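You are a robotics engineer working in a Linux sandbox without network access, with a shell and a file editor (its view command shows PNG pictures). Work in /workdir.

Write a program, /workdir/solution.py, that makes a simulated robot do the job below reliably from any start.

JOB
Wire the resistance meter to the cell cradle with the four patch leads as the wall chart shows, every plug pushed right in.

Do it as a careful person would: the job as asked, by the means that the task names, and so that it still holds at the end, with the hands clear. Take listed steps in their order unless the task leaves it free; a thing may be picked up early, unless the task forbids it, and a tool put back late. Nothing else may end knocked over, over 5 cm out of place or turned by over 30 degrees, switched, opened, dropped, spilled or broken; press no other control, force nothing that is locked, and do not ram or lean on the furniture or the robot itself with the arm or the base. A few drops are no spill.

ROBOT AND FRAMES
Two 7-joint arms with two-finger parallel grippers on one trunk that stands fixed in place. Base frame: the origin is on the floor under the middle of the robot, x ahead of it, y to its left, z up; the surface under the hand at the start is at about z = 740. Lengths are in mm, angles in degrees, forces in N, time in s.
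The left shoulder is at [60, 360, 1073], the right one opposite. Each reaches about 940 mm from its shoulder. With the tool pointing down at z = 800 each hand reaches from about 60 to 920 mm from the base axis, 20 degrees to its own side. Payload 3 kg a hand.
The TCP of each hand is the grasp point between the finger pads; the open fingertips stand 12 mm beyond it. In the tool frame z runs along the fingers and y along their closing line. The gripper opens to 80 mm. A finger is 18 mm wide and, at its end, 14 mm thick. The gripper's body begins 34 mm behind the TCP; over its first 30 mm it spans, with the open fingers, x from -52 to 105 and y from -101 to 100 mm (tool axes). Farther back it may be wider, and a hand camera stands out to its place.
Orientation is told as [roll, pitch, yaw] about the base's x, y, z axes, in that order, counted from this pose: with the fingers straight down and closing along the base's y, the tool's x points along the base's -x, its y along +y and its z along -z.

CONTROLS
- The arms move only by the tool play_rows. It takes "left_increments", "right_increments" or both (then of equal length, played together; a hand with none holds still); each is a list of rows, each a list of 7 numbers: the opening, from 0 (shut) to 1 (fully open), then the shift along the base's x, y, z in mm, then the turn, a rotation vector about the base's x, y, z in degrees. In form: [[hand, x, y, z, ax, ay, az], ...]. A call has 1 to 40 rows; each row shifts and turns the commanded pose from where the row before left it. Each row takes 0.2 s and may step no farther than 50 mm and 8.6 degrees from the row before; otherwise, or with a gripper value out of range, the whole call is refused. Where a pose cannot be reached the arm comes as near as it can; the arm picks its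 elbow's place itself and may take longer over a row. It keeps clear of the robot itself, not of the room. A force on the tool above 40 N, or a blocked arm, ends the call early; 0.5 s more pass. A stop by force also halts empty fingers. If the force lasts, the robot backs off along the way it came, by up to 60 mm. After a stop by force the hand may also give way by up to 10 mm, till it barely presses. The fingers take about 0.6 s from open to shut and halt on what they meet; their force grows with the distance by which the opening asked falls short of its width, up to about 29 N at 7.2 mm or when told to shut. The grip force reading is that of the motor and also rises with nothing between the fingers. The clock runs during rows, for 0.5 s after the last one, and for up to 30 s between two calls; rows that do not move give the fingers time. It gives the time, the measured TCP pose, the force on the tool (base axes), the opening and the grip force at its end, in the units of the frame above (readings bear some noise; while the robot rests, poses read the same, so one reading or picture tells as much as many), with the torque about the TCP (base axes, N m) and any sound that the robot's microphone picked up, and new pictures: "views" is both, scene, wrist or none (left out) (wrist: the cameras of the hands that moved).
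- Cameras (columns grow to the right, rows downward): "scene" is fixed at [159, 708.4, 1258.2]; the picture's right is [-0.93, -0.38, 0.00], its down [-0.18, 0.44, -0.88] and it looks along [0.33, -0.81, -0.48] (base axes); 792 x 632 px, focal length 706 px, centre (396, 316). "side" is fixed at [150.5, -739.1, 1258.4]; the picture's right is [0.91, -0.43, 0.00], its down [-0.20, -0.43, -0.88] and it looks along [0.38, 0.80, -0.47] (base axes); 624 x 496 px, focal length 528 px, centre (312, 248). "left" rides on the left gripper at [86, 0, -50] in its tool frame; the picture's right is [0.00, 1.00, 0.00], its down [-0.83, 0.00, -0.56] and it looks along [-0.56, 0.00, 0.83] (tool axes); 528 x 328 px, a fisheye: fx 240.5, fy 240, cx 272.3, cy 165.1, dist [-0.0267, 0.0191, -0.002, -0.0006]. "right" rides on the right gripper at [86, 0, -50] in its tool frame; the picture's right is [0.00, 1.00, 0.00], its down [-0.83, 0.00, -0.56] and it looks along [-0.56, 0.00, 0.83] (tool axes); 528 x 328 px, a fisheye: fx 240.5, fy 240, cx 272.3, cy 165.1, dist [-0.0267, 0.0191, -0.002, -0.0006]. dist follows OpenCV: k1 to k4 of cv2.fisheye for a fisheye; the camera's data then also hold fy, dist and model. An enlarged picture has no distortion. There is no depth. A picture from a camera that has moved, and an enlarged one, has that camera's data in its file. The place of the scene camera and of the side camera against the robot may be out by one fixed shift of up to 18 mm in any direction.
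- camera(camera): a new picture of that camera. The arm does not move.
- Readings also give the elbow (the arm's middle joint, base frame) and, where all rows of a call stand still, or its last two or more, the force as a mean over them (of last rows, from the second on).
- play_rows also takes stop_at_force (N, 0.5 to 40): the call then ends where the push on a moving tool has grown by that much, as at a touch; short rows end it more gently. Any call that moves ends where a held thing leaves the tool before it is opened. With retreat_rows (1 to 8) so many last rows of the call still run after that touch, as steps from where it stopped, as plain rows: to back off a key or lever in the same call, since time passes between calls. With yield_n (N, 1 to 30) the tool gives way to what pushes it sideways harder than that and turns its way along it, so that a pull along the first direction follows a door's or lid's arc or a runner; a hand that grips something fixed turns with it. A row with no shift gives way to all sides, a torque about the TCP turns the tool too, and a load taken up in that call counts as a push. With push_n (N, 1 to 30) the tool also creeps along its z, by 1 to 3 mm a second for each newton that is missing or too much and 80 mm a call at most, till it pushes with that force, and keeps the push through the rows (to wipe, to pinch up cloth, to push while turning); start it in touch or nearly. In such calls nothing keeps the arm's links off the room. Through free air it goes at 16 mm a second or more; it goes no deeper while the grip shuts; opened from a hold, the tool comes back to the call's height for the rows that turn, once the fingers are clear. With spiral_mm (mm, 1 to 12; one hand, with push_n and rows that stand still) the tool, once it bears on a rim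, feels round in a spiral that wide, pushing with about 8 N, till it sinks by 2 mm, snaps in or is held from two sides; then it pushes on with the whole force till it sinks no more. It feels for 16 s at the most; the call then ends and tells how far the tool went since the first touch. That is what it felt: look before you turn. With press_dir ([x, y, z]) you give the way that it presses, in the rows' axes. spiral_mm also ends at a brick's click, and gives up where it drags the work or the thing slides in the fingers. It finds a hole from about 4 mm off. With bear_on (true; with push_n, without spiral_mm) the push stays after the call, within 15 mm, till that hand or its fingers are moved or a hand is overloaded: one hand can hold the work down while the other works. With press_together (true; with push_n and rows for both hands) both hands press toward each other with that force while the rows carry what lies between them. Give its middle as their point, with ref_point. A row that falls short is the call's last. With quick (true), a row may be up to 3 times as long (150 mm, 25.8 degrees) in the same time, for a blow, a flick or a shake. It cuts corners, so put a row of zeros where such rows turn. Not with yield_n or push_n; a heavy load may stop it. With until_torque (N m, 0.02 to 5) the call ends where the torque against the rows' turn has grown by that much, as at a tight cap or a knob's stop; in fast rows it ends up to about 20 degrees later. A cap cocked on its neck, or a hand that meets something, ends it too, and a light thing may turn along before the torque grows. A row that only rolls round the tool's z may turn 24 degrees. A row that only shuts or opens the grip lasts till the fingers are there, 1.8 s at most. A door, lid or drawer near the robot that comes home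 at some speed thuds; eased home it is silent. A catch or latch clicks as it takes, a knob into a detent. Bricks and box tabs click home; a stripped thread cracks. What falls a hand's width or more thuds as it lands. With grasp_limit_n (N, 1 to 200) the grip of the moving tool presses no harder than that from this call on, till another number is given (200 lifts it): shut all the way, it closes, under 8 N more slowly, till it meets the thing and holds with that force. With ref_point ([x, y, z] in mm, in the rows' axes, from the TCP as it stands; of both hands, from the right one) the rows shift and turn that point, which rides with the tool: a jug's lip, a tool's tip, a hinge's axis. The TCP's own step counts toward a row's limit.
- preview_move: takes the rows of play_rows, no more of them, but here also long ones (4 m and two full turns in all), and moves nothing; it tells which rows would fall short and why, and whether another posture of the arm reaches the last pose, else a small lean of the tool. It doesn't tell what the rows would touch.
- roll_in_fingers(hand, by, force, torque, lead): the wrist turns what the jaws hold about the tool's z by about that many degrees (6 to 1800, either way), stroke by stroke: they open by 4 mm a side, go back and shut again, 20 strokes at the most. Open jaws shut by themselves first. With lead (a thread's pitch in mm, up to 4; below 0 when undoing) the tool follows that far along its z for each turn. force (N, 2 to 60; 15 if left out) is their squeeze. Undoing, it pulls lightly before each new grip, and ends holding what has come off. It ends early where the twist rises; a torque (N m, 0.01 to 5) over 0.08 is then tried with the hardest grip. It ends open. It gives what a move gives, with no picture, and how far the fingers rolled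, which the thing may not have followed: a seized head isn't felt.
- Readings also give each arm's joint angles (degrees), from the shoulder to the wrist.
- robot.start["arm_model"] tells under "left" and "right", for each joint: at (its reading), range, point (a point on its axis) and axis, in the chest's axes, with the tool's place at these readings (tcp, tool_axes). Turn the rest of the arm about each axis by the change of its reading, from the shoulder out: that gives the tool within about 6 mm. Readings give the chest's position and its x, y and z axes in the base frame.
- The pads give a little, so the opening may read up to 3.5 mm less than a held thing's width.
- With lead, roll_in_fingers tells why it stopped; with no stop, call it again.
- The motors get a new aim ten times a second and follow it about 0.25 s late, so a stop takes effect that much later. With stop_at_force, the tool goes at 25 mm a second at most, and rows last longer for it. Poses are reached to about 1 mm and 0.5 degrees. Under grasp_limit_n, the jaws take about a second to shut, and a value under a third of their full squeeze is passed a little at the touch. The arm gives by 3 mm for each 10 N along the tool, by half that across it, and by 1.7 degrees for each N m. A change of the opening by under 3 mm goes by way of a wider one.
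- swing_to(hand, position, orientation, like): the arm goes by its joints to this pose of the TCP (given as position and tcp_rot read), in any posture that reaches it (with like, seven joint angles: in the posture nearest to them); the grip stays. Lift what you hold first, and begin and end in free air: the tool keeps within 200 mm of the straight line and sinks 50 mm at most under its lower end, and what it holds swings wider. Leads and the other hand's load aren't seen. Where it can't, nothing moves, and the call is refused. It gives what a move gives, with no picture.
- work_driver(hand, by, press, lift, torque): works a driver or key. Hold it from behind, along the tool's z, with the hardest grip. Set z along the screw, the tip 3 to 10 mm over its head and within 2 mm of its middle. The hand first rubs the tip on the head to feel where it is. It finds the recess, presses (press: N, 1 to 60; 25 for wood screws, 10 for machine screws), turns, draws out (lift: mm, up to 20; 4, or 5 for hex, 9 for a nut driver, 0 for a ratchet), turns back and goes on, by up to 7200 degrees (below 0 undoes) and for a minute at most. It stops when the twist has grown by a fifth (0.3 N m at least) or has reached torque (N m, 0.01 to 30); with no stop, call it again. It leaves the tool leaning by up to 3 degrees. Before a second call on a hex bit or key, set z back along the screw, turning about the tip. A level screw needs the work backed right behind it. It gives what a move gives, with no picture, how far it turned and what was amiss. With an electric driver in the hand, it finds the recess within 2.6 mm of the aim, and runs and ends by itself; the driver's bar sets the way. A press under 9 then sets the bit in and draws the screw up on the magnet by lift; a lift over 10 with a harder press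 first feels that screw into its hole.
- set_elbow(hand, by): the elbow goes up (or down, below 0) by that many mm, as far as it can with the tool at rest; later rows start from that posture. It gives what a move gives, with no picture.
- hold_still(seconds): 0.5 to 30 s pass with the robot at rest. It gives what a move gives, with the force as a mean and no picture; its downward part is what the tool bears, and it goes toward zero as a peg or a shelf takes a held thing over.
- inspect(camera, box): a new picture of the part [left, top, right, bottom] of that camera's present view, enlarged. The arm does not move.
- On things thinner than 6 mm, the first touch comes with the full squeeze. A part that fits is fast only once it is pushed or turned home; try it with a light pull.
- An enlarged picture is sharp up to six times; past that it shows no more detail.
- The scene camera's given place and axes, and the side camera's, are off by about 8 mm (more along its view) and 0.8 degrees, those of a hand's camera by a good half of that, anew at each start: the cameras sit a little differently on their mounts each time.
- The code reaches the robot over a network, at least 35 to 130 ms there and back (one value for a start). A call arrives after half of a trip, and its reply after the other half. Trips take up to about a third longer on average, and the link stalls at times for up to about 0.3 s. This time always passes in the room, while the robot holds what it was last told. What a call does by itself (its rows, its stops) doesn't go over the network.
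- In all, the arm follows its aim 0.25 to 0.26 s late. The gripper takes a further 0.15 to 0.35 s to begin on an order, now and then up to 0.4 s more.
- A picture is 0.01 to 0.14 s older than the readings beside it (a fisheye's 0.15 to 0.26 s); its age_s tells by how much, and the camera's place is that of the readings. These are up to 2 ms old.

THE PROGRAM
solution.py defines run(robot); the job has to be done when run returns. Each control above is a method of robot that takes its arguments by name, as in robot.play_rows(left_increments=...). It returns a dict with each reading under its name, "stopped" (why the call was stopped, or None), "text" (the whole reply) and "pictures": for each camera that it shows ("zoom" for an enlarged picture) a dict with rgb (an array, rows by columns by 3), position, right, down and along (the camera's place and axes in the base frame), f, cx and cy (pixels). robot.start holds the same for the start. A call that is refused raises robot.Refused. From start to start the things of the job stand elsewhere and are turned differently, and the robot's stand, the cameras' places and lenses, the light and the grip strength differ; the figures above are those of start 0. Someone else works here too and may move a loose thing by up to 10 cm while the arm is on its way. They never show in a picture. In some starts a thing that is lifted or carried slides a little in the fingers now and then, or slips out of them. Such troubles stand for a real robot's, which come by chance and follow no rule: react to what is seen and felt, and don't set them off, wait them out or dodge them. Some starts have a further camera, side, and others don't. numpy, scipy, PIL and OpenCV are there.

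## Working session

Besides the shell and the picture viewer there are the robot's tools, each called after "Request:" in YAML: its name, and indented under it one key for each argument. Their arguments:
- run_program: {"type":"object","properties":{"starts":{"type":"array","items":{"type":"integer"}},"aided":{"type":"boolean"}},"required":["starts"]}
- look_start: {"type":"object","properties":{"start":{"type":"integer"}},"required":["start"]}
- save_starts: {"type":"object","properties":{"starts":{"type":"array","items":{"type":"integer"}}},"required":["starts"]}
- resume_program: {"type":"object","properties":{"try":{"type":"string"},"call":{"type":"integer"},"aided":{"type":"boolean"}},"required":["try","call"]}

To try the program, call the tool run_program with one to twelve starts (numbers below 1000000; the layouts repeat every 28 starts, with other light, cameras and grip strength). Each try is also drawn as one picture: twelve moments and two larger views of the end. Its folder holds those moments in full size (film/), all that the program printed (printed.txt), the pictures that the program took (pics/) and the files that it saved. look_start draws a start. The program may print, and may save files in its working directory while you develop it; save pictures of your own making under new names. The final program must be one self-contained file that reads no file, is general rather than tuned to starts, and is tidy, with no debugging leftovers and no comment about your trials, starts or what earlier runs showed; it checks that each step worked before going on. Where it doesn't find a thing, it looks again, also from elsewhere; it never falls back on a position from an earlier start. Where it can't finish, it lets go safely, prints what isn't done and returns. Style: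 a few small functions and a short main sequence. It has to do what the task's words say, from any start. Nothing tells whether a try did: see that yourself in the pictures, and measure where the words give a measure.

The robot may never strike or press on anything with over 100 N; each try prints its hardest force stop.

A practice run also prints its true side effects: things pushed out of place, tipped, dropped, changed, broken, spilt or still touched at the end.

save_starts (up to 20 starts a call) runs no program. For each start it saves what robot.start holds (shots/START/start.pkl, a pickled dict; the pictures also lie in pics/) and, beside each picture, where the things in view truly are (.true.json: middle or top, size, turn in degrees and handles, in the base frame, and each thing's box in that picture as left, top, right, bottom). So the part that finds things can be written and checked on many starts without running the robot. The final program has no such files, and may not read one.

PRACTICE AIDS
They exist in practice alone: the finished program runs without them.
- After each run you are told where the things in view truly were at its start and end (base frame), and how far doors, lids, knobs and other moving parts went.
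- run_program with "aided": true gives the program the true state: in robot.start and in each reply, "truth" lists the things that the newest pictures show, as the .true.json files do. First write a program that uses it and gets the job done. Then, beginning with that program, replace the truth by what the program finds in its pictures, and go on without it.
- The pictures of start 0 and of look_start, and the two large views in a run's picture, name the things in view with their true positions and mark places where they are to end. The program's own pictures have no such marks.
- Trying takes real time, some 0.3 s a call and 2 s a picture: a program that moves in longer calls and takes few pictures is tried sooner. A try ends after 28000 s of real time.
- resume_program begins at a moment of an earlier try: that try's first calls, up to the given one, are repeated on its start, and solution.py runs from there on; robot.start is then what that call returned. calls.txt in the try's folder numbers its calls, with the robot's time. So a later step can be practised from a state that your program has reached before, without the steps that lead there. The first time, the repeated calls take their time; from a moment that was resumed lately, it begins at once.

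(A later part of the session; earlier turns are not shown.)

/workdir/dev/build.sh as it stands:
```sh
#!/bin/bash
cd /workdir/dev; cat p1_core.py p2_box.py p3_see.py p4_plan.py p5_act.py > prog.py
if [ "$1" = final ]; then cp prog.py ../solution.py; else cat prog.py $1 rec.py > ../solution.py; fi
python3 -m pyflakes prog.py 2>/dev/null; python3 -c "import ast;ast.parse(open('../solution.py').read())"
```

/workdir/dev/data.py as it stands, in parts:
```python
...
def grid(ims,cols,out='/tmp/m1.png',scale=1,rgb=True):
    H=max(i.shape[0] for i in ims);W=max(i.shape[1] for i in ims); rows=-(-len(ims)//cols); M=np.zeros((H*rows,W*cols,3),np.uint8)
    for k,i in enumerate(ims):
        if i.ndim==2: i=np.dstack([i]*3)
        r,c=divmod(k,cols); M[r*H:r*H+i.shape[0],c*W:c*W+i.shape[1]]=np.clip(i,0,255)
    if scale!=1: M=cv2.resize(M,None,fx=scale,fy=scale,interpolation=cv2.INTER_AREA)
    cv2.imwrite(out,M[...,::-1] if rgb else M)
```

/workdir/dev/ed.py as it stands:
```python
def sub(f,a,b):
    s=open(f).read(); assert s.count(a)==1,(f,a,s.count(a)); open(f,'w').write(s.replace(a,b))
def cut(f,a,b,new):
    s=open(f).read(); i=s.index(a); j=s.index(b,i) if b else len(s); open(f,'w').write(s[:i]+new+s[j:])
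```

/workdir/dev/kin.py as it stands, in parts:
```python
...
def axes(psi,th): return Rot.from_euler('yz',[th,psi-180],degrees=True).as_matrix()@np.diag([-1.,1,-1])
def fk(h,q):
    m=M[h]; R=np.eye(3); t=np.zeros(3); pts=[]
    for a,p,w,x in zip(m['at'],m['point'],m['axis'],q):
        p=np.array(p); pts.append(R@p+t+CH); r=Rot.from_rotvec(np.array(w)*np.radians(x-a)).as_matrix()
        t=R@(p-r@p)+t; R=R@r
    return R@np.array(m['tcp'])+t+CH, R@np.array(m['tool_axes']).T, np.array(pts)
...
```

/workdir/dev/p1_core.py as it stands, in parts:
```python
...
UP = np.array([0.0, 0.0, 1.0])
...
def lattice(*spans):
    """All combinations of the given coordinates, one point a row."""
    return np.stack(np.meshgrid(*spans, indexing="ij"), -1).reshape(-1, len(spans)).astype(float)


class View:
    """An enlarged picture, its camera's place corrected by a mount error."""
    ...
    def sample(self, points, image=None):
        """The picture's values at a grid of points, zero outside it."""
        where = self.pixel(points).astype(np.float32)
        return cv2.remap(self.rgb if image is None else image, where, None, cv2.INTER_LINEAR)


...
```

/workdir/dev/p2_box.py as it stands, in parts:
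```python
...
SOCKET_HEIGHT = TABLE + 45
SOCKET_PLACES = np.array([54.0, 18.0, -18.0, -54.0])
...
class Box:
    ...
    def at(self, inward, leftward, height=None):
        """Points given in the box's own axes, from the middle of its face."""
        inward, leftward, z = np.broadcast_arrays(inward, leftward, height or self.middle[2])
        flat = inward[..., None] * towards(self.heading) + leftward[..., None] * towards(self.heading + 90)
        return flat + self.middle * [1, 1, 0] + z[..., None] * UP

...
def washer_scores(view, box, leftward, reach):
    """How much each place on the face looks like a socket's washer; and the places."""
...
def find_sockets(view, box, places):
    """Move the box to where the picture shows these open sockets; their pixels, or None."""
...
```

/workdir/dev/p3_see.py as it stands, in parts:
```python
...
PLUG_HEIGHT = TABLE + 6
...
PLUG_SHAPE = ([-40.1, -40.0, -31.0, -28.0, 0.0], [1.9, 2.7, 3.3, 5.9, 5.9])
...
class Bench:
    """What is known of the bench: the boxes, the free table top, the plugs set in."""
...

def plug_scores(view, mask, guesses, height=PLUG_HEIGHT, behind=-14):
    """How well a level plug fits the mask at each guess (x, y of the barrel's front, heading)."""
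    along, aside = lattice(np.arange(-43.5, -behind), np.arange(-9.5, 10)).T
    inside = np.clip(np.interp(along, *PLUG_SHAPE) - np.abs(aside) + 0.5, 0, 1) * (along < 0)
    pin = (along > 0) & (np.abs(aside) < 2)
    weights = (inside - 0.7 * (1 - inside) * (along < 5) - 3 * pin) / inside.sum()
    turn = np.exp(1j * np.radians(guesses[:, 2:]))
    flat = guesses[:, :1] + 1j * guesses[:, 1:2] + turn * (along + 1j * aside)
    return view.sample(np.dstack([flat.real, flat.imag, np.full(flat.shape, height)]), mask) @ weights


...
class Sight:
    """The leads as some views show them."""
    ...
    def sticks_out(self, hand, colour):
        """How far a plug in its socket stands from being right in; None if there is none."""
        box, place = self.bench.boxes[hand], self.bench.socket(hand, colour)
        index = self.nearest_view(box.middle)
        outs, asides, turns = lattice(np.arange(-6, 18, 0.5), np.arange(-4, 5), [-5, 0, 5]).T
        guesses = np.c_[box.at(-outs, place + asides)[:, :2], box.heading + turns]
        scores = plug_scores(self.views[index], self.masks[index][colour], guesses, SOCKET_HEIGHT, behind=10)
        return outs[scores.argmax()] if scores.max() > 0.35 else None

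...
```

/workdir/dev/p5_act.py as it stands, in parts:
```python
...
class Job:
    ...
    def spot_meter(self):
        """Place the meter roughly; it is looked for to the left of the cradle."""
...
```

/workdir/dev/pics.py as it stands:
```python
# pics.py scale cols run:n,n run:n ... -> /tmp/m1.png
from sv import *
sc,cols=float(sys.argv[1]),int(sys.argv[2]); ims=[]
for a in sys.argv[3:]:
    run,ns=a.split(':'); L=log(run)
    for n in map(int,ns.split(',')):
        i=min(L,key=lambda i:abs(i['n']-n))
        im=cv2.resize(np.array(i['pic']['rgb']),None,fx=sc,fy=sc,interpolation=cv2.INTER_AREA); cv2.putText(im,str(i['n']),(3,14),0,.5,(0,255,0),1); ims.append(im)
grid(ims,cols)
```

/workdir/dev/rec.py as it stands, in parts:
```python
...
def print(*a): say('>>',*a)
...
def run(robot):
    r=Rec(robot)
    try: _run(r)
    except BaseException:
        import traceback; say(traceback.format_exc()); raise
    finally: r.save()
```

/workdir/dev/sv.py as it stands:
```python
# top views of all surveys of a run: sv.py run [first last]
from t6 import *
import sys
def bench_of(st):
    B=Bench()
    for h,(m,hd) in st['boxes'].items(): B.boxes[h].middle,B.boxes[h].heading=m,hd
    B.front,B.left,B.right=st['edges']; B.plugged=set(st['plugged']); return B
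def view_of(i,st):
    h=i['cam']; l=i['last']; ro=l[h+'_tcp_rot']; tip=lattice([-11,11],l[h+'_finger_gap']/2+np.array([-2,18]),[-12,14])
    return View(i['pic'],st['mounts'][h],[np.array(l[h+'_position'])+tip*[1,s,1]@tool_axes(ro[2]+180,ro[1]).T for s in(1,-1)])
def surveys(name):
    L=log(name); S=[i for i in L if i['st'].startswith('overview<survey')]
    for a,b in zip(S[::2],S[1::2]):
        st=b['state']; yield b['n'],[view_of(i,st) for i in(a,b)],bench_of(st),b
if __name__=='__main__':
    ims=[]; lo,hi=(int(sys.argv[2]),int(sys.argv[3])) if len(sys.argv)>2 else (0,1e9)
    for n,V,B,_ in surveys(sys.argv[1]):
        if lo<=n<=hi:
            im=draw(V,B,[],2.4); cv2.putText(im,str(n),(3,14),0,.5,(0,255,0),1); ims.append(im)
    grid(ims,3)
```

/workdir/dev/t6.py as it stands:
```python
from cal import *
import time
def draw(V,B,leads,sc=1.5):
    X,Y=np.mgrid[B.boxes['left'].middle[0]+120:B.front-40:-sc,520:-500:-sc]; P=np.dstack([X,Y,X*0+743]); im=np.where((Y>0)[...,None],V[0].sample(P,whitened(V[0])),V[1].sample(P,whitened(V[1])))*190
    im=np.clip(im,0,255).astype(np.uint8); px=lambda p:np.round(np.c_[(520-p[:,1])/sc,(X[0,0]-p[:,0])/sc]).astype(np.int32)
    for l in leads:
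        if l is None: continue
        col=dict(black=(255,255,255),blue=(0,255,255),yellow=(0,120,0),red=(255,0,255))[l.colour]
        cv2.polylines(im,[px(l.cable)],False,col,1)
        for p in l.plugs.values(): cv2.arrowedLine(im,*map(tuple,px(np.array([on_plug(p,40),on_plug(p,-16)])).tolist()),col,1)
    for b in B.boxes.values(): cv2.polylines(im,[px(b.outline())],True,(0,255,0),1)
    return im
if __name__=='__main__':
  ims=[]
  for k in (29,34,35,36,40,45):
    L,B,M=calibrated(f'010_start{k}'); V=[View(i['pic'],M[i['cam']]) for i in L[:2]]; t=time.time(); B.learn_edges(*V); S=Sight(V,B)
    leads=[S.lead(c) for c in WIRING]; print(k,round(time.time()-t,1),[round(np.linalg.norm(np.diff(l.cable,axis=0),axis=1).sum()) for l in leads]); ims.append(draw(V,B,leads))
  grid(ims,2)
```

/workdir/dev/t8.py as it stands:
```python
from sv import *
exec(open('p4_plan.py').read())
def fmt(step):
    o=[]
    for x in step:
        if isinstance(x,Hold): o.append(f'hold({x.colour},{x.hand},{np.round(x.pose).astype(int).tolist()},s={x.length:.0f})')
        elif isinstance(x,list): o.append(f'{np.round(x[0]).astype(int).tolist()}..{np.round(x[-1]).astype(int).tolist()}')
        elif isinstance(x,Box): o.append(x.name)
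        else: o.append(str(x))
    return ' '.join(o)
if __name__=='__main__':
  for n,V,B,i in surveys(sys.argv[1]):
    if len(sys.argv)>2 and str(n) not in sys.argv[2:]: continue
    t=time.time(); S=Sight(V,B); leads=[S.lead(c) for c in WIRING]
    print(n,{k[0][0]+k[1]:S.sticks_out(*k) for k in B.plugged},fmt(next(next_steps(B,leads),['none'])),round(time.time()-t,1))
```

```bash
cd /workdir/dev; python3 - <<'E'
from ed import *
f='p3_see.py'
cut(f,'def plug_scores(','    turn = np.exp','''def plug_scores(view, mask, guesses, seated=False):
    """How well a level plug fits the mask at each guess (x, y of the barrel's front, heading).

    Of a plug in its socket only the flanks of the rear part count.
    """
    along, aside = lattice(np.arange(-43.5, -10 if seated else 14), np.arange(-9.5, 10)).T
    counted = np.abs(aside) > (3 if seated else 0)
    inside = np.clip(np.interp(along, *PLUG_SHAPE) - np.abs(aside) + 0.5, 0, 1) * (along < 0) * counted
    pin = (along > 0) & (np.abs(aside) < 2)
    weights = (inside - 0.7 * (1 - inside) * (along < 5) * counted - 3 * pin) / inside.sum()
    height = SOCKET_HEIGHT if seated else PLUG_HEIGHT
''')
sub(f,'guesses, SOCKET_HEIGHT, behind=10)','guesses, seated=True)')
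sub(f,'np.arange(-4, 5), [-5, 0, 5])','np.arange(-4, 4.5, 0.5), [-5, 0, 5])')
E
python3 - <<'E'
from t8 import *
for run in('019_start0','019_start2','019_start5','011_start0'):
    R={}
    for n,V,B,i in list(surveys(run))[-8:]:
        S=Sight(V,B)
        for k in B.plugged: R.setdefault(k[0][0]+k[1],[]).append(S.sticks_out(*k))
    print(run,{k:(None if None in v else (float(min(v)),float(max(v)))) for k,v in R.items()})
E
./build.sh
```

```text
019_start0 {'rblue': (1.0, 2.0), 'lblue': (2.5, 4.0), 'lblack': (0.0, 0.5), 'rblack': (-1.5, -1.0), 'lyellow': (2.0, 2.5), 'ryellow': (1.0, 1.0), 'lred': (1.5, 1.5), 'rred': (1.0, 1.0)}
019_start2 {'rblue': (2.5, 2.5), 'lblack': (-2.0, -1.0), 'lyellow': (0.0, 1.0), 'lred': (0.0, 1.5), 'rblack': (-0.5, 0.0), 'ryellow': (1.0, 2.0), 'rred': (1.0, 1.5)}
019_start5 {'lblue': (1.0, 2.0), 'rblack': (-5.5, -2.0), 'lblack': (-2.0, -1.0), 'rblue': (-0.5, 0.0), 'lyellow': (-0.5, 0.5), 'ryellow': (-0.5, 0.0), 'lred': (-0.5, 0.0), 'rred': (-1.0, -1.0)}
011_start0 {'rblue': (0.5, 3.5), 'lblue': (0.5, 7.0), 'ryellow': (6.5, 9.5), 'lyellow': (0.5, 4.5)}
```

```bash
cd /workdir/dev; python3 - <<'E'
from ed import *
f='p3_see.py'
cut(f,'def plug_scores(','    turn = np.exp','''def plug_scores(view, mask, guesses, seated=False):
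    """How well a level plug, lying or in a socket, fits the mask at each guess (x, y of its front, heading)."""
    along, aside = lattice(np.arange(-43.5, -10 if seated else 14), np.arange(-9.5, 10)).T
    inside = np.clip(np.interp(along, *PLUG_SHAPE) - np.abs(aside) + 0.5, 0, 1) * (along < 0)
    pin = (along > 0) & (np.abs(aside) < 2)
    weights = (inside - 0.7 * (1 - inside) * (along < 5) - 3 * pin) / inside.sum()
    height = SOCKET_HEIGHT if seated else PLUG_HEIGHT
''')
sub(f,'np.arange(-4, 4.5, 0.5), [-5, 0, 5])','np.arange(-4, 5), [-5, 0, 5])')
E
./build.sh; cat > lg.sh <<'E'
#!/bin/bash
# lg.sh RUN : steps of a run
grep -E '^(==|>>|Trace|  File|[A-Za-z]*Error)' /workdir/runs/$1/log.txt | grep -v -E '>> (outs|cell|push .* True)|let_go' | sed -e 's/, /,/g' -e 's/^== //' -e 's/hold//' -e 's/\.\.\[.*\]$//' | cut -c1-130
E
chmod +x lg.sh
```

```text
(no output)
```

Request:
run_program:
  starts: [6,8,17,2]
  aided: true

```text
start 6: the program ran to its end; ended at 1728 s after 1278 calls; force stops 0; side effects: none; picture: runs/020_start6/film.png
truly, at the start (base frame, mm): red patch lead middle [400.0, -72.0, 742.0]; red banana plug middle [398.0, 187.0, 746.0], turned 0.0 degrees; red banana plug middle [399.0, -331.0, 746.0], turned 0.0 degrees; yellow patch lead middle [353.0, 20.0, 743.0]; yellow banana plug middle [384.0, 274.0, 746.0], turned -7.0 degrees; yellow banana plug middle [313.0, -233.0, 746.0], turned -13.0 degrees; blue patch lead middle [496.0, 49.0, 742.0]; blue banana plug middle [539.0, 304.0, 746.0], turned -10.0 degrees; blue banana plug middle [450.0, -207.0, 746.0], turned -10.0 degrees; black patch lead middle [331.0, -59.0, 743.0]; black banana plug middle [335.0, 199.0, 746.0], turned -2.0 degrees; black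 banana plug middle [321.0, -316.0, 746.0], turned -3.0 degrees; cell cradle middle [535.0, -180.0, 795.0], turned -90.0 degrees; resistance meter middle [535.0, 70.0, 798.0], turned -90.0 degrees; blue relay middle [513.0, -443.0, 773.0], turned -90.0 degrees; blue relay middle [463.0, -443.0, 773.0], turned -90.0 degrees
truly, at the end (base frame, mm): red patch lead middle [400.0, -72.0, 742.0]; red banana plug middle [398.0, 187.0, 746.0], turned 0.0 degrees; red banana plug middle [399.0, -331.0, 746.0], turned 0.0 degrees; yellow patch lead middle [353.0, 20.0, 743.0]; yellow banana plug middle [384.0, 274.0, 746.0], turned -7.0 degrees; yellow banana plug middle [313.0, -233.0, 746.0], turned -13.0 degrees; blue patch lead middle [496.0, 49.0, 742.0]; blue banana plug middle [539.0, 304.0, 746.0], turned -10.0 degrees; blue banana plug middle [450.0, -207.0, 746.0], turned -10.0 degrees; black patch lead middle [331.0, -59.0, 743.0]; black banana plug middle [335.0, 199.0, 746.0], turned -2.0 degrees; black banana plug middle [321.0, -316.0, 746.0], turned -3.0 degrees; cell cradle middle [535.0, -180.0, 795.0], turned -90.0 degrees; resistance meter middle [535.0, 70.0, 798.0], turned -90.0 degrees; red blade fuse middle [420.0, -443.0, 765.0], turned -90.0 degrees; orange blade fuse middle [383.0, -443.0, 765.0], turned -90.0 degrees

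start 8: the program ran to its end; ended at 944 s after 502 calls; force stops 0; side effects: none; picture: runs/020_start8/film.png
truly, at the start (base frame, mm): red patch lead middle [400.0, 70.0, 742.0]; red banana plug middle [416.0, 328.0, 746.0], turned -4.0 degrees; red banana plug middle [380.0, -189.0, 746.0], turned -4.0 degrees; yellow patch lead middle [281.0, 56.0, 742.0]; yellow banana plug middle [283.0, 314.0, 746.0], turned -1.0 degrees; yellow banana plug middle [275.0, -204.0, 746.0], turned -1.0 degrees; blue patch lead middle [467.0, -24.0, 742.0]; blue banana plug middle [433.0, 232.0, 746.0], turned 7.0 degrees; blue banana plug middle [496.0, -281.0, 746.0], turned 14.0 degrees; black patch lead middle [349.0, -38.0, 742.0]; black banana plug middle [342.0, 220.0, 746.0], turned 1.0 degrees; black banana plug middle [352.0, -297.0, 746.0], turned 1.0 degrees; cell cradle middle [502.0, -118.0, 795.0], turned -81.0 degrees; resistance meter middle [535.0, 120.0, 797.0], turned -90.0 degrees; blue relay middle [513.0, -393.0, 773.0], turned -90.0 degrees; blue relay middle [463.0, -393.0, 773.0], turned -90.0 degrees
truly, at the end (base frame, mm): red patch lead middle [399.0, -19.0, 764.0]; red banana plug middle [474.0, 174.0, 785.0], turned -90.0 degrees; red banana plug middle [474.0, -181.0, 785.0], turned -89.0 degrees; yellow patch lead middle [356.0, -10.0, 760.0]; yellow banana plug middle [474.0, 138.0, 785.0], turned -89.0 degrees; yellow banana plug middle [474.0, -146.0, 785.0], turned 88.0 degrees; blue patch lead middle [483.0, -62.0, 742.0]; blue banana plug middle [397.0, 178.0, 746.0], turned -158.0 degrees; blue banana plug middle [562.0, -296.0, 749.0], turned -6.0 degrees; black patch lead middle [402.0, -32.0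, 762.0]; black banana plug middle [474.0, 66.0, 785.0], turned -90.0 degrees; black banana plug middle [474.0, -74.0, 785.0], turned 90.0 degrees; resistance meter middle [535.0, 120.0, 797.0], turned -90.0 degrees; cell cradle middle [535.0, -127.0, 795.0], turned -90.0 degrees; red blade fuse middle [420.0, -393.0, 765.0], turned -90.0 degrees; blue relay middle [463.0, -393.0, 773.0], turned -90.0 degrees

start 17: the program ran to its end; ended at 1875 s after 885 calls; force stops 2, the hardest at 40 N; side effects: none; picture: runs/020_start17/film.png
truly, at the start (base frame, mm): red patch lead middle [421.0, 86.0, 742.0]; red banana plug middle [442.0, 344.0, 746.0], turned -5.0 degrees; red banana plug middle [396.0, -172.0, 746.0], turned -5.0 degrees; yellow patch lead middle [355.0, 120.0, 742.0]; yellow banana plug middle [397.0, 373.0, 746.0], turned -9.0 degrees; yellow banana plug middle [320.0, -133.0, 746.0], turned -1.0 degrees; blue patch lead middle [468.0, -62.0, 743.0]; blue banana plug middle [400.0, 183.0, 746.0], turned 27.0 degrees; blue banana plug middle [499.0, -318.0, 746.0], turned 6.0 degrees; black patch lead middle [309.0, -1.0, 744.0]; black banana plug middle [338.0, 249.0, 746.0], turned -1.0 degrees; black banana plug middle [306.0, -248.0, 746.0], turned 17.0 degrees; cell cradle middle [493.0, -127.0, 795.0], turned -90.0 degrees; resistance meter middle [535.0, 120.0, 797.0], turned -90.0 degrees; blue relay middle [513.0, -393.0, 773.0], turned -90.0 degrees; blue relay middle [463.0, -393.0, 773.0], turned -90.0 degrees
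truly, at the end (base frame, mm): red patch lead middle [349.0, -43.0, 749.0]; red banana plug middle [293.0, 191.0, 746.0], turned 7.0 degrees; red banana plug middle [470.0, -191.0, 786.0], turned 100.0 degrees; yellow patch lead middle [326.0, 12.0, 746.0]; yellow banana plug middle [271.0, 257.0, 746.0], turned -11.0 degrees; yellow banana plug middle [380.0, -237.0, 746.0], turned -2.0 degrees; blue patch lead middle [461.0, -94.0, 743.0]; blue banana plug middle [289.0, 85.0, 746.0], turned 54.0 degrees; blue banana plug middle [588.0, -306.0, 747.0], turned -126.0 degrees; black patch lead middle [346.0, 29.0, 763.0]; black banana plug middle [474.0, 66.0, 785.0], turned -91.0 degrees; black banana plug middle [450.0, -85.0, 786.0], turned -80.0 degrees; resistance meter middle [535.0, 120.0, 797.0], turned -90.0 degrees; cell cradle middle [520.0, -127.0, 795.0], turned -80.0 degrees; red blade fuse middle [420.0, -393.0, 765.0], turned -90.0 degrees; orange blade fuse middle [383.0, -393.0, 765.0], turned -90.0 degrees

start 2: the program ran to its end; ended at 826 s after 380 calls; force stops 0; side effects: none; picture: runs/020_start2/film.png
truly, at the start (base frame, mm): red patch lead middle [354.0, 74.0, 742.0]; red banana plug middle [304.0, 327.0, 746.0], turned -1.0 degrees; red banana plug middle [380.0, -178.0, 746.0], turned -14.0 degrees; yellow patch lead middle [294.0, -15.0, 742.0]; yellow banana plug middle [296.0, 243.0, 746.0], turned 0.0 degrees; yellow banana plug middle [289.0, -275.0, 746.0], turned -1.0 degrees; blue patch lead middle [431.0, -47.0, 742.0]; blue banana plug middle [443.0, 212.0, 746.0], turned -3.0 degrees; blue banana plug middle [415.0, -306.0, 746.0], turned -3.0 degrees; black patch lead middle [335.0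, 63.0, 744.0]; black banana plug middle [378.0, 316.0, 746.0], turned -5.0 degrees; black banana plug middle [265.0, -186.0, 746.0], turned 163.0 degrees; cell cradle middle [516.0, -117.0, 795.0], turned -90.0 degrees; resistance meter middle [535.0, 120.0, 797.0], turned -90.0 degrees; blue relay middle [513.0, -393.0, 773.0], turned -90.0 degrees; blue relay middle [463.0, -393.0, 773.0], turned -90.0 degrees
truly, at the end (base frame, mm): red patch lead middle [378.0, 2.0, 763.0]; red banana plug middle [474.0, 174.0, 785.0], turned -90.0 degrees; red banana plug middle [474.0, -172.0, 785.0], turned 88.0 degrees; yellow patch lead middle [359.0, -18.0, 762.0]; yellow banana plug middle [474.0, 138.0, 785.0], turned -90.0 degrees; yellow banana plug middle [472.0, -136.0, 785.0], turned 91.0 degrees; blue patch lead middle [353.0, -27.0, 759.0]; blue banana plug middle [474.0, 102.0, 785.0], turned -88.0 degrees; blue banana plug middle [474.0, -100.0, 785.0], turned 90.0 degrees; black patch lead middle [360.0, 2.0, 770.0]; black banana plug middle [474.0, 66.0, 785.0], turned -90.0 degrees; black banana plug middle [474.0, -64.0, 785.0], turned 91.0 degrees; resistance meter middle [535.0, 120.0, 797.0], turned -90.0 degrees; cell cradle middle [535.0, -118.0, 795.0], turned -90.0 degrees; red blade fuse middle [420.0, -393.0, 765.0], turned -90.0 degrees; orange blade fuse middle [383.0, -393.0, 765.0], turned -90.0 degrees
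```

```bash
cd /workdir/dev; for s in 6 8 17; do echo "--- $s"; ./lg.sh 020_start$s | head -22; done; echo; ./lg.sh 020_start2; grep -A32 'plug_in hold(yellow,right' ../runs/020_start2/log.txt | cut -c1-140 | sed 's/np.float64//g' | grep -v pic | tail -22
```

```text
--- 6
>> the sockets of the meter are not to be made out
>> the sockets of the meter are not to be made out
>> the sockets of the meter are not to be made out
>> the sockets of the meter are not to be made out
>> the sockets of the meter are not to be made out
>> the sockets of the meter are not to be made out
>> the sockets of the meter are not to be made out
>> the sockets of the meter are not to be made out
>> the sockets of the meter are not to be made out
>> the sockets of the meter are not to be made out
>> the sockets of the meter are not to be made out
>> the sockets of the meter are not to be made out
>> the sockets of the meter are not to be made out
>> the sockets of the meter are not to be made out
>> the sockets of the meter are not to be made out
>> the sockets of the meter are not to be made out
>> the sockets of the meter are not to be made out
>> the sockets of the meter are not to be made out
>> the sockets of the meter are not to be made out
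>> the sockets of the meter are not to be made out
>> the sockets of the meter are not to be made out
>> the sockets of the meter are not to be made out
--- 8
#36 touch right cradle 0 31.040354343412183 782.0
#51 touch right cradle 0 66.62127265065071 782.0
#73 unhook cradle (blue,right,[488,-300,755,-104,15],s=-10) [305,-265,795,-100,15]
>> the right hand did not get to [ 487. -300.  810.]
#98 unhook cradle (blue,right,[485,-304,755,-108,15],s=-10) [305,-265,795,-100,15]
>> the right hand did not get to [ 486. -305.  810.]
#124 shift_plug (red,left,[418,330,755,86,15],s=527) [347,-120,1255,90,15]
#152 shift_plug (red,right,[360,-153,757,-78,15],s=13) [374,-148,797,-10,15]
#178 plug_in (red,left,[347,312,756,79,34],s=0)
#208 unhook cradle (blue,right,[483,-308,755,-108,15],s=-10) [305,-265,795,-100,15]
>> the right hand did not get to [ 486. -304.  809.]
#227 unhook cradle (blue,right,[488,-299,755,-108,15],s=5) [317,-235,795,-90,15]
>> the right hand did not get to [ 488. -298.  809.]
#252 plug_in (red,right,[371,-150,756,-32,34],s=0)
#281 unhook cradle (blue,right,[486,-298,755,-110,15],s=13) [309,-257,795,-100,15]
>> the right hand did not get to [ 487. -295.  811.]
#299 unhook cradle (blue,right,[486,-304,755,-113,15],s=13) [309,-257,795,-100,15]
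>> the right hand did not get to [ 487. -304.  810.]
#321 shift_plug (black,left,[344,220,753,92,0],s=13) [317,182,793,90,0]
#342 shift_plug (blue,left,[393,200,755,118,-15],s=-10) [295,130,795,100,-15]
>> the left hand did not get to [295. 130. 795.]
>> the cradle has been moved
--- 17
#36 touch right cradle 0 0.9900162104097843 782.0
#60 unhook cradle (blue,right,[498,-317,755,-94,15],s=13) [357,-287,795,-90,15]
>> the right hand did not get to [ 498. -318.  809.]
#78 unhook cradle (blue,right,[496,-328,755,-86,15],s=13) [357,-287,795,-90,15]
>> the right hand did not get to [ 494. -323.  809.]
#96 shift_plug (blue,right,[493,-334,756,-80,30],s=527) [347,120,1256,-90,30]
>> the right hand did not get to [ 347.  120. 1256.]
>> the cradle has been moved
#121 touch right cradle 0 -59.554352302688606 782.0
#139 unhook cradle (blue,right,[488,-298,753,-105,15],s=54) [347,-6,843,-90,15]
>> the right hand did not get to [ 488. -298.  809.]
#155 unhook cradle (blue,right,[469,-300,753,-111,15],s=55) [347,-5,843,-90,15]
>> the right hand did not get to [ 469. -299.  809.]
>> the cradle has been moved
#178 touch right cradle 0 -9.05535515229346 782.0
#196 shift_plug (red,left,[441,346,755,86,15],s=527) [347,30,1255,90,15]
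#215 shift_plug (blue,left,[378,111,757,118,-15],s=527) [347,-135,1257,90,-15]
>> the left hand did not get to [ 347. -135. 1257.]
#233 shift_plug (blue,left,[374,121,755,139,0],s=527) [347,-135,1255,90,0]
>> the left hand did not get to [ 347. -135. 1255.]
#252 shift_plug (blue,left,[380,119,755,140,0],s=22) [311,98,795,100,0]
>> the left hand did not get to [311.  98. 795.]

#36 touch right cradle 0 -3.0740991568817018 782.0
#55 shift_plug (blue,right,[415,-305,755,-94,15],s=527) [347,150,1255,-90,15]
#76 shift_plug (red,left,[304,327,755,90,15],s=527) [347,-75,1255,90,15]
#95 shift_plug (black,left,[383,310,757,87,15],s=13) [347,257,797,90,15]
#113 shift_plug (black,left,[344,271,757,124,15],s=13) [330,289,797,55,15]
#131 plug_in (black,left,[329,291,756,63,34],s=0)
#152 shift_plug (black,right,[269,-190,756,-143,15],s=-10) [346,-215,796,-30,15]
#171 plug_in (black,right,[322,-200,756,-44,34],s=0)
#192 shift_plug (red,right,[330,-107,757,-86,15],s=13) [324,-178,797,-10,15]
#210 plug_in (blue,right,[358,-302,756,-108,34],s=0)
#232 shift_plug (blue,left,[340,192,757,88,15],s=22) [311,188,797,100,15]
#250 plug_in (blue,left,[311,191,756,100,34],s=0)
#270 plug_in (yellow,right,[290,-266,756,-92,34],s=0)
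>> push cradle False 1.4
#292 plug_in (yellow,left,[296,236,756,88,34],s=0)
#312 plug_in (red,left,[358,280,756,66,34],s=0)
>> push meter False 23.1
>> the red plug does not go into the meter
#338 plug_in (red,left,[357,273,756,50,34],s=0)
#359 plug_in (red,right,[333,-191,756,-64,34],s=0)
#277 t603 r [288.9,-264.3,755.2] h-92 l34 F[0,0,3] g10.4 q[-6,20,34,160,-64,45,3] e1349 grip<take<plug_in  
#278 t605 r [288.4,-264.3,799.7] h-92 l34 F[0,1,0] g10.4 q[-9,5,41,165,-48,43,-10] e1383 carry<plug_in  
#279 t612 r [373.1,-135.1,817.7] h0 l34 F[0,0,0] g10.3 q[-8,10,42,156,-118,28,-34] e1371 travel<carry<plug_in  
#281 t615 r [414.2,-136.2,808.9] h0 l34 F[0,0,0] g10.3 q[-9,16,38,150,-120,29,-38] e1356 plug_in  
#282 t617 r [439.2,-135.8,796.3] h0 l34 F[0,0,0] g10.3 q[-9,21,36,146,-122,30,-40] e1346 plug_in  
#283 t618 r [441.5,-134.1,794.5] h0 l34 F[0,0,0] g10.3 q[-9,22,36,146,-122,30,-40] e1343 plug_in  
#284 t619 r [439.7,-135.0,794.3] h0 l34 F[0,0,0] g10.3 q[-9,22,36,146,-122,30,-40] e1340 plug_in  
#285 t630 r [463.2,-136.8,795.1] h2 l33 F[-6,0,0] g10.4 q[-8,23,34,142,-121,28,-45] e1336 push_home<plug_in  STOP  it sank and bears again, 
>> push cradle False 1.4
#286 t630 r [463.0,-137.1,795.0] h2 l34 F[5,1,-1] g10.3 q[-9,24,34,142,-124,28,-42] e1337 withdraw<plug_in  
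#287 t632 r [463.1,-137.1,794.9] h2 l34 F[0,0,0] g19.3 q[-9,24,34,142,-124,28,-42] e1337 grip<withdraw<plug_in  
#288 t633 r [435.8,-136.8,836.1] h2 l33 F[0,0,0] g19.3 q[-10,12,36,148,-117,22,-44] e1365 withdraw<plug_in  
#289 t636 r [404.4,-199.4,997.4] h0 l14 F[-1,0,0] g80.2 q[28,-30,-2,164,-12,34,-144] e1390 look_down<overview<survey  
#290 t639 l [404.9,198.4,999.5] h-0 l14 F[0,-1,0] g79.9 q[-10,-37,42,162,29,37,-173] e1365 look_down<overview<survey  
>> cell 1.3
>> outs {('left', 'black'): (-3.0), ('right', 'black'): (-4.0), ('left', 'blue'): (0.5), ('right', 'blue'): np
== #292 plug_in hold(yellow,left,[296, 236, 756, 88, 34],s=0)
#293 t643 r [467.5,-472.5,927.3] h-60 l20 F[0,0,0] g80.2 q[-14,-10,-2,158,-39,22,-101] e1400 work_with<take<plug_in  
#294 t647 l [296.6,235.1,808.0] h87 l34 F[0,0,0] g60.2 q[-41,-51,108,163,45,45,-77] e1253 travel<take<plug_in  
#296 t650 l [295.3,233.7,769.9] h86 l34 F[0,0,0] g20.0 q[-50,-51,119,160,50,39,-78] e1240 take<plug_in  
#297 t652 l [296.6,232.5,755.6] h86 l34 F[0,0,0] g20.0 q[-53,-52,123,159,52,38,-78] e1230 take<plug_in  
#298 t653 l [296.6,232.5,755.6] h86 l34 F[0,0,0] g10.2 q[-53,-52,123,159,52,38,-78] e1230 grip<take<plug_in  
```

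```bash
cd /workdir/dev; sed -n 1,14p ../runs/020_start6/log.txt | cut -c1-130; grep -A12 '#73 unhook' ../runs/020_start8/log.txt | cut -c1-150| grep -v pic;  grep -A9 '#60 unhook' ../runs/020_start17/log.txt | cut -c1-150| grep -v pic; grep -B5 -A1 'False 23' ../runs/020_start2/log.txt | cut -c1-190; python3 pics.py .5 4 020_start6:6,9,11,15 020_start2:323 020_start8:78,73 020_start17:121 && echo ok
```

```text
#1 t6 l [405.5,199.2,999.6] h-0 l14 F[-1,0,0] g79.9 q[31,-30,-5,163,-16,35,-142] e1390 look_down<overview<spot_cradle  
#2 t11 r [404.3,-200.6,999.8] h0 l14 F[0,0,0] g80.1 q[31,-30,-5,163,-15,35,-143] e1390 look_down<overview<spot_cradle  
#3 pic left overview<spot_cradle<calibrate
#4 pic right overview<spot_cradle<calibrate
#5 t14 l [352.6,71.5,901.2] h-0 l34 F[0,0,-1] g79.9 q[-13,-12,58,159,-76,14,-61] e1392 spot_meter<calibrate  
#6 pic left spot_meter<calibrate
#7 t16 r [468.9,-470.4,930.8] h-60 l20 F[0,1,-1] g80.1 q[-10,-10,-6,157,-40,24,-99] e1399 work_with<sight_sockets<calibrate  
#8 t18 l [357.5,69.3,845.7] h-0 l34 F[0,0,0] g79.9 q[-17,11,62,153,-101,32,-44] e1376 sight_sockets<calibrate  
#9 pic left sight_sockets<calibrate
#10 t21 l [386.2,-22.2,830.7] h35 l45 F[0,0,0] g79.9 q[11,37,53,127,-80,76,-28] e1295 sight_sockets<calibrate  
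#11 pic left sight_sockets<calibrate
#12 t24 l [380.8,122.0,829.9] h-25 l25 F[0,0,0] g79.9 q[-27,16,52,151,-122,12,-64] e1361 sight_sockets<calibrate  
#13 pic left sight_sockets<calibrate
#14 t27 l [380.7,125.5,797.4] h-0 l34 F[0,0,0] g79.9 q[-23,23,56,154,-121,39,-38] e1345 sight_sockets<calibrate  
== #73 unhook cradle hold(blue,right,[488, -300, 755, -104, 15],s=-10) [305, -265, 795, -100, 15]..[305, -265, 755, -100, 15]
#74 t126 l [470.2,470.6,929.5] h60 l20 F[0,0,0] g80.2 q[5,-10,-21,157,-45,25,-96] e1398 work_with<take<unhook  
#75 t130 r [489.1,-299.0,810.0] h-104 l15 F[0,0,-1] g59.7 q[19,15,-9,144,-24,29,-44] e1354 travel<take<unhook  
#77 t132 r [487.9,-300.8,768.9] h-103 l15 F[0,0,0] g19.9 q[19,22,-10,143,-26,24,-41] e1338 take<unhook  
#78 t135 r [487.7,-300.5,755.0] h-103 l15 F[0,0,0] g19.9 q[20,25,-10,142,-27,22,-40] e1323 take<unhook  
#79 t136 r [487.7,-300.5,755.0] h-103 l15 F[0,0,0] g2.6 q[20,25,-10,142,-27,22,-40] e1323 grip<take<unhook  
#80 t138 r [488.1,-297.8,778.8] h-103 l15 F[1,3,-2] g2.5 q[19,20,-9,143,-26,25,-42] e1338 carry<unhook  STOP  F changed by as much as was asked; the c
#81 t139 r [487.5,-297.6,794.7] h-104 l7 F[1,3,-1] g2.5 q[11,17,-3,147,-16,19,-53] e1355 travel<carry<unhook  STOP  F changed by as much as was asked;
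>> the right hand did not get to [ 487. -300.  810.]
== #81 let_go
#82 t141 r [487.2,-298.5,798.9] h-103 l15 F[2,9,-5] g2.5 q[18,17,-8,144,-25,27,-43] e1350 let_go  
#83 t143 r [485.6,-302.6,770.2] h-104 l15 F[0,-3,3] g2.5 q[18,22,-9,143,-27,24,-41] e1334 put_down<let_go  
== #60 unhook cradle hold(blue,right,[498, -317, 755, -94, 15],s=13) [357, -287, 795, -90, 15]..[357, -287, 755, -90, 15]
#61 t102 l [469.0,469.4,931.1] h60 l20 F[0,0,-1] g80.0 q[10,-11,-26,157,-47,26,-95] e1397 work_with<take<unhook  
#62 t105 r [497.5,-316.8,809.0] h-95 l15 F[1,0,-1] g59.4 q[-3,16,9,144,-38,29,-44] e1354 travel<take<unhook  
#64 t108 r [496.9,-315.5,770.1] h-95 l15 F[0,0,0] g20.0 q[0,22,6,142,-44,25,-38] e1334 take<unhook  
#65 t109 r [497.9,-316.1,770.0] h-95 l15 F[0,0,0] g20.0 q[0,23,6,141,-44,25,-39] e1335 take<unhook  
#66 t112 r [497.9,-316.8,754.0] h-95 l15 F[0,0,1] g19.7 q[0,25,4,140,-46,24,-37] e1326 take<unhook  
#67 t113 r [497.9,-316.8,754.0] h-95 l15 F[0,0,0] g10.8 q[0,25,4,140,-46,24,-37] e1326 grip<take<unhook  
#68 t114 r [497.7,-313.8,776.3] h-95 l15 F[0,5,-1] g10.8 q[-1,22,6,142,-43,26,-39] e1336 carry<unhook  STOP  F changed by as much as was asked; the co
#69 t116 r [497.5,-316.5,795.6] h-94 l6 F[1,3,-2] g10.7 q[-11,18,14,146,-29,20,-56] e1348 travel<carry<unhook  STOP  F changed by as much as was asked
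#324 t708 l [414.5,173.4,805.3] h-0 l34 F[0,0,0] g10.4 q[-89,-35,130,166,0,-33,-128] e1300 plug_in  
#325 t710 l [440.1,174.1,795.6] h-0 l34 F[0,0,0] g10.4 q[-95,-38,132,162,-4,-33,-127] e1284 plug_in  
#326 t711 l [441.0,172.4,794.1] h-0 l34 F[0,0,0] g10.4 q[-95,-39,132,161,-4,-33,-126] e1284 plug_in  
#327 t712 l [442.2,174.7,794.9] h-0 l34 F[0,0,0] g10.4 q[-96,-38,132,161,-4,-33,-126] e1286 plug_in  
#328 t725 l [442.2,174.6,795.0] h-0 l34 F[0,0,0] g10.4 q[-96,-38,132,161,-4,-33,-126] e1286 push_home<plug_in  
>> push meter False 23.1
#329 t726 l [440.5,174.3,796.1] h-0 l34 F[0,0,0] g10.4 q[-95,-38,132,161,-4,-33,-126] e1289 plug_in  
ok
```

View /tmp/m1.png

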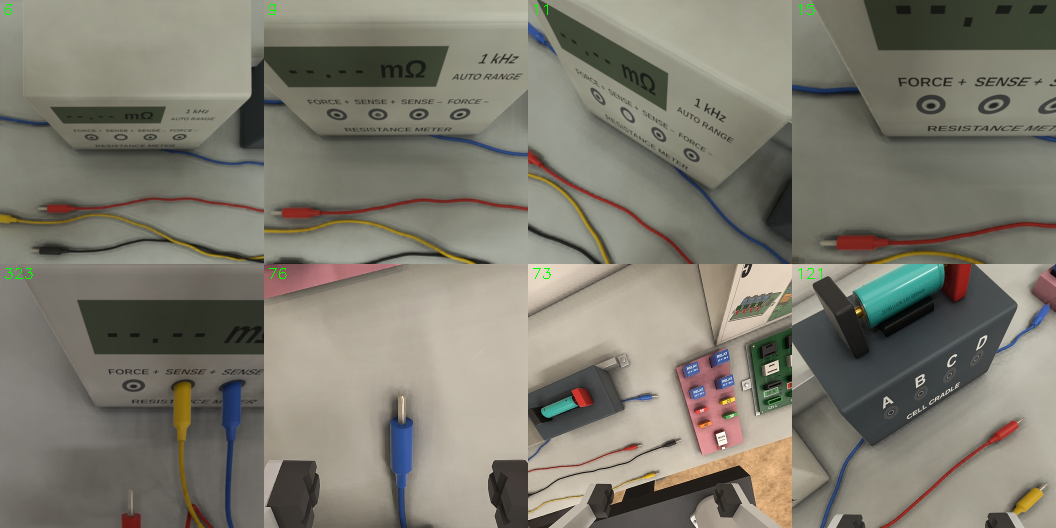

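```bash
cd /workdir/dev; grep -h STOP ../runs/020_start17/log.txt | sed 's/.*STOP//' | sort | uniq -c; grep -n -B2 -E 'STOP.*(over|above|block|40)' ../runs/020_start17/log.txt | cut -c1-200 | head; python3 - <<'E'
from sv import *
L=log('020_start6'); Z=np.zeros(6); B=Bench(); m=B.boxes['left']; print(spot_meter(View(L[2]['pic'],Z),m),m.middle)
for i in L[3:8]:
    v=View(i['pic'],Z); p=find_sockets(v,m,SOCKET_PLACES); print(i['n'],p is not None,m.middle,m.heading,[round(float(washer_scores(v,m,pl,(6,6))[0].max()),2) for pl in SOCKET_PLACES])
from kin import *
lim=np.array(M['left']['range'])
for pose in ([405,200,1000,0,14],[470,470,930,60,20]):
  pose=np.array(pose,float); q=np.array([31,-30,-5,163,-16,35,-142.]) if pose[1]<300 else np.array([5,-10,-21,157,-45,25,-96.]); Rt=axes(*pose[3:])
  for t in range(-10,-100,-12):
    def f(q):
        p,R,_=fk('left',q); return np.r_[p-pose[:3],200*Rot.from_matrix(R@Rt.T).as_rotvec(),q[4]-t]
    r=least_squares(f,q,bounds=(lim[:,0],lim[:,1])); q=r.x; print(np.round(q).astype(int),round(r.cost,1),np.round(fk('left',q)[2][3]))
E
```

```text
     43   F changed by as much as was asked; the commanded pose now l
      2   F passed its limit at 40 N (the readings are from after the
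      3   it sank and bears again, or is held from two sides; the com
187-#157 t290 r [469.5,-299.3,808.2] h-111 l15 F[0,0,0] g59.6 q[-106,-27,125,147,21,30,-68] e1336 travel<take<unhook  
188-#158 t293 r [470.0,-299.0,767.9] h-111 l15 F[0,0,0] g19.7 q[-114,-32,135,145,28,25,-72] e1310 take<unhook  
189:#159 t295 r [469.4,-298.9,754.1] h-111 l15 F[-7,1,20] g19.7 q[-117,-34,138,144,30,24,-73] e1296 take<unhook  STOP  F passed its limit at 40 N (the readings are from after the
--
707-#587 t1301 r [365.8,-178.7,768.3] h-111 l-0 F[0,0,0] g19.8 q[43,16,-6,160,26,4,-57] e1355 take<shift_plug  
708-#588 t1302 r [364.7,-178.3,766.3] h-111 l-0 F[0,0,0] g19.8 q[42,17,-5,160,26,3,-57] e1350 take<shift_plug  
709:#589 t1304 r [364.8,-177.8,752.4] h-111 l-0 F[0,0,0] g19.8 q[39,20,-1,159,27,1,-58] e1339 take<shift_plug  STOP  F passed its limit at 40 N (the readings are from after the
True [491.99  69.49 785.  ]
9 True [490.25  67.99 785.  ] 0.07098367582257481 [0.68, 0.67, 0.69, 0.68]
11 True [490.1   71.85 785.  ] 0.07098367582260323 [0.71, 0.69, 0.69, 0.67]
13 False [490.1   71.85 785.  ] 0.07098367582260323 [0.45, 0.45, 0.15, 0.1]
15 False [490.1   71.85 785.  ] 0.07098367582260323 [0.47, 0.16, 0.1, 0.22]
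17 False [490.1   71.85 785.  ] 0.07098367582260323 [0.25, 0.17, 0.41, 0.41]
[  25  -30    1  163  -10   34 -146] 0.0 [ -18.  395. 1388.]
[  38  -30  -13  163  -22   36 -138] 0.0 [   1.  430. 1386.]
[  52  -33  -28  162  -34   40 -129] 0.0 [  23.  470. 1378.]
[  66  -38  -43  160  -46   46 -121] 0.0 [  52.  517. 1359.]
[  80  -48  -55  159  -58   56 -112] 0.0 [  90.  571. 1320.]
[  92  -64  -63  157  -70   72 -105] 0.0 [ 143.  626. 1243.]
[ 104  -89  -67  156  -82   96 -100] 0.0 [ 209.  647. 1113.]
[108 -99 -67 156 -87 106 -99] 25.5 [ 232.  637. 1056.]
[ -61  -16   51  159  -10   18 -121] 0.0 [  99.  298. 1391.]
[ -50  -13   37  159  -22   19 -112] 0.0 [  94.  323. 1396.]
[ -28  -10   13  158  -34   21 -104] 0.0 [  88.  353. 1398.]
[  8 -11 -24 157 -46  25 -95] 0.0 [  81.  391. 1397.]
[ 40 -16 -56 155 -58  32 -87] 0.0 [  69.  441. 1389.]
[ 56 -29 -72 153 -70  44 -80] 0.0 [  54.  511. 1363.]
[ 65 -49 -79 152 -82  62 -76] 0.0 [  38.  599. 1294.]
[ 71 -75 -80 152 -94  86 -75] 0.0 [  37.  672. 1167.]
```

```bash
cd /workdir/dev; python3 - <<'E'
from sv import *
ims=[]
for run,ns in(('020_start6',(9,13,15,17)),('020_start2',(9,13,15,17))):
  L=log(run); B=Bench(); m=B.boxes['left']; m.middle=np.array([485,70 if '6' in run[-1] else 120,785.]); 
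  for i in L:
    if i['n'] in ns:
        v=View(i['pic'],np.zeros(6)); d,r=np.mgrid[-22:22:.5,-85:85:.5]; f=v.sample(m.at(0,-r)-d[...,None]*UP)
        ims.append(np.vstack([cv2.resize(v.rgb,(340,200),interpolation=cv2.INTER_AREA),f]))
grid(ims,4); print('ok')
E
```

```text
ok
```

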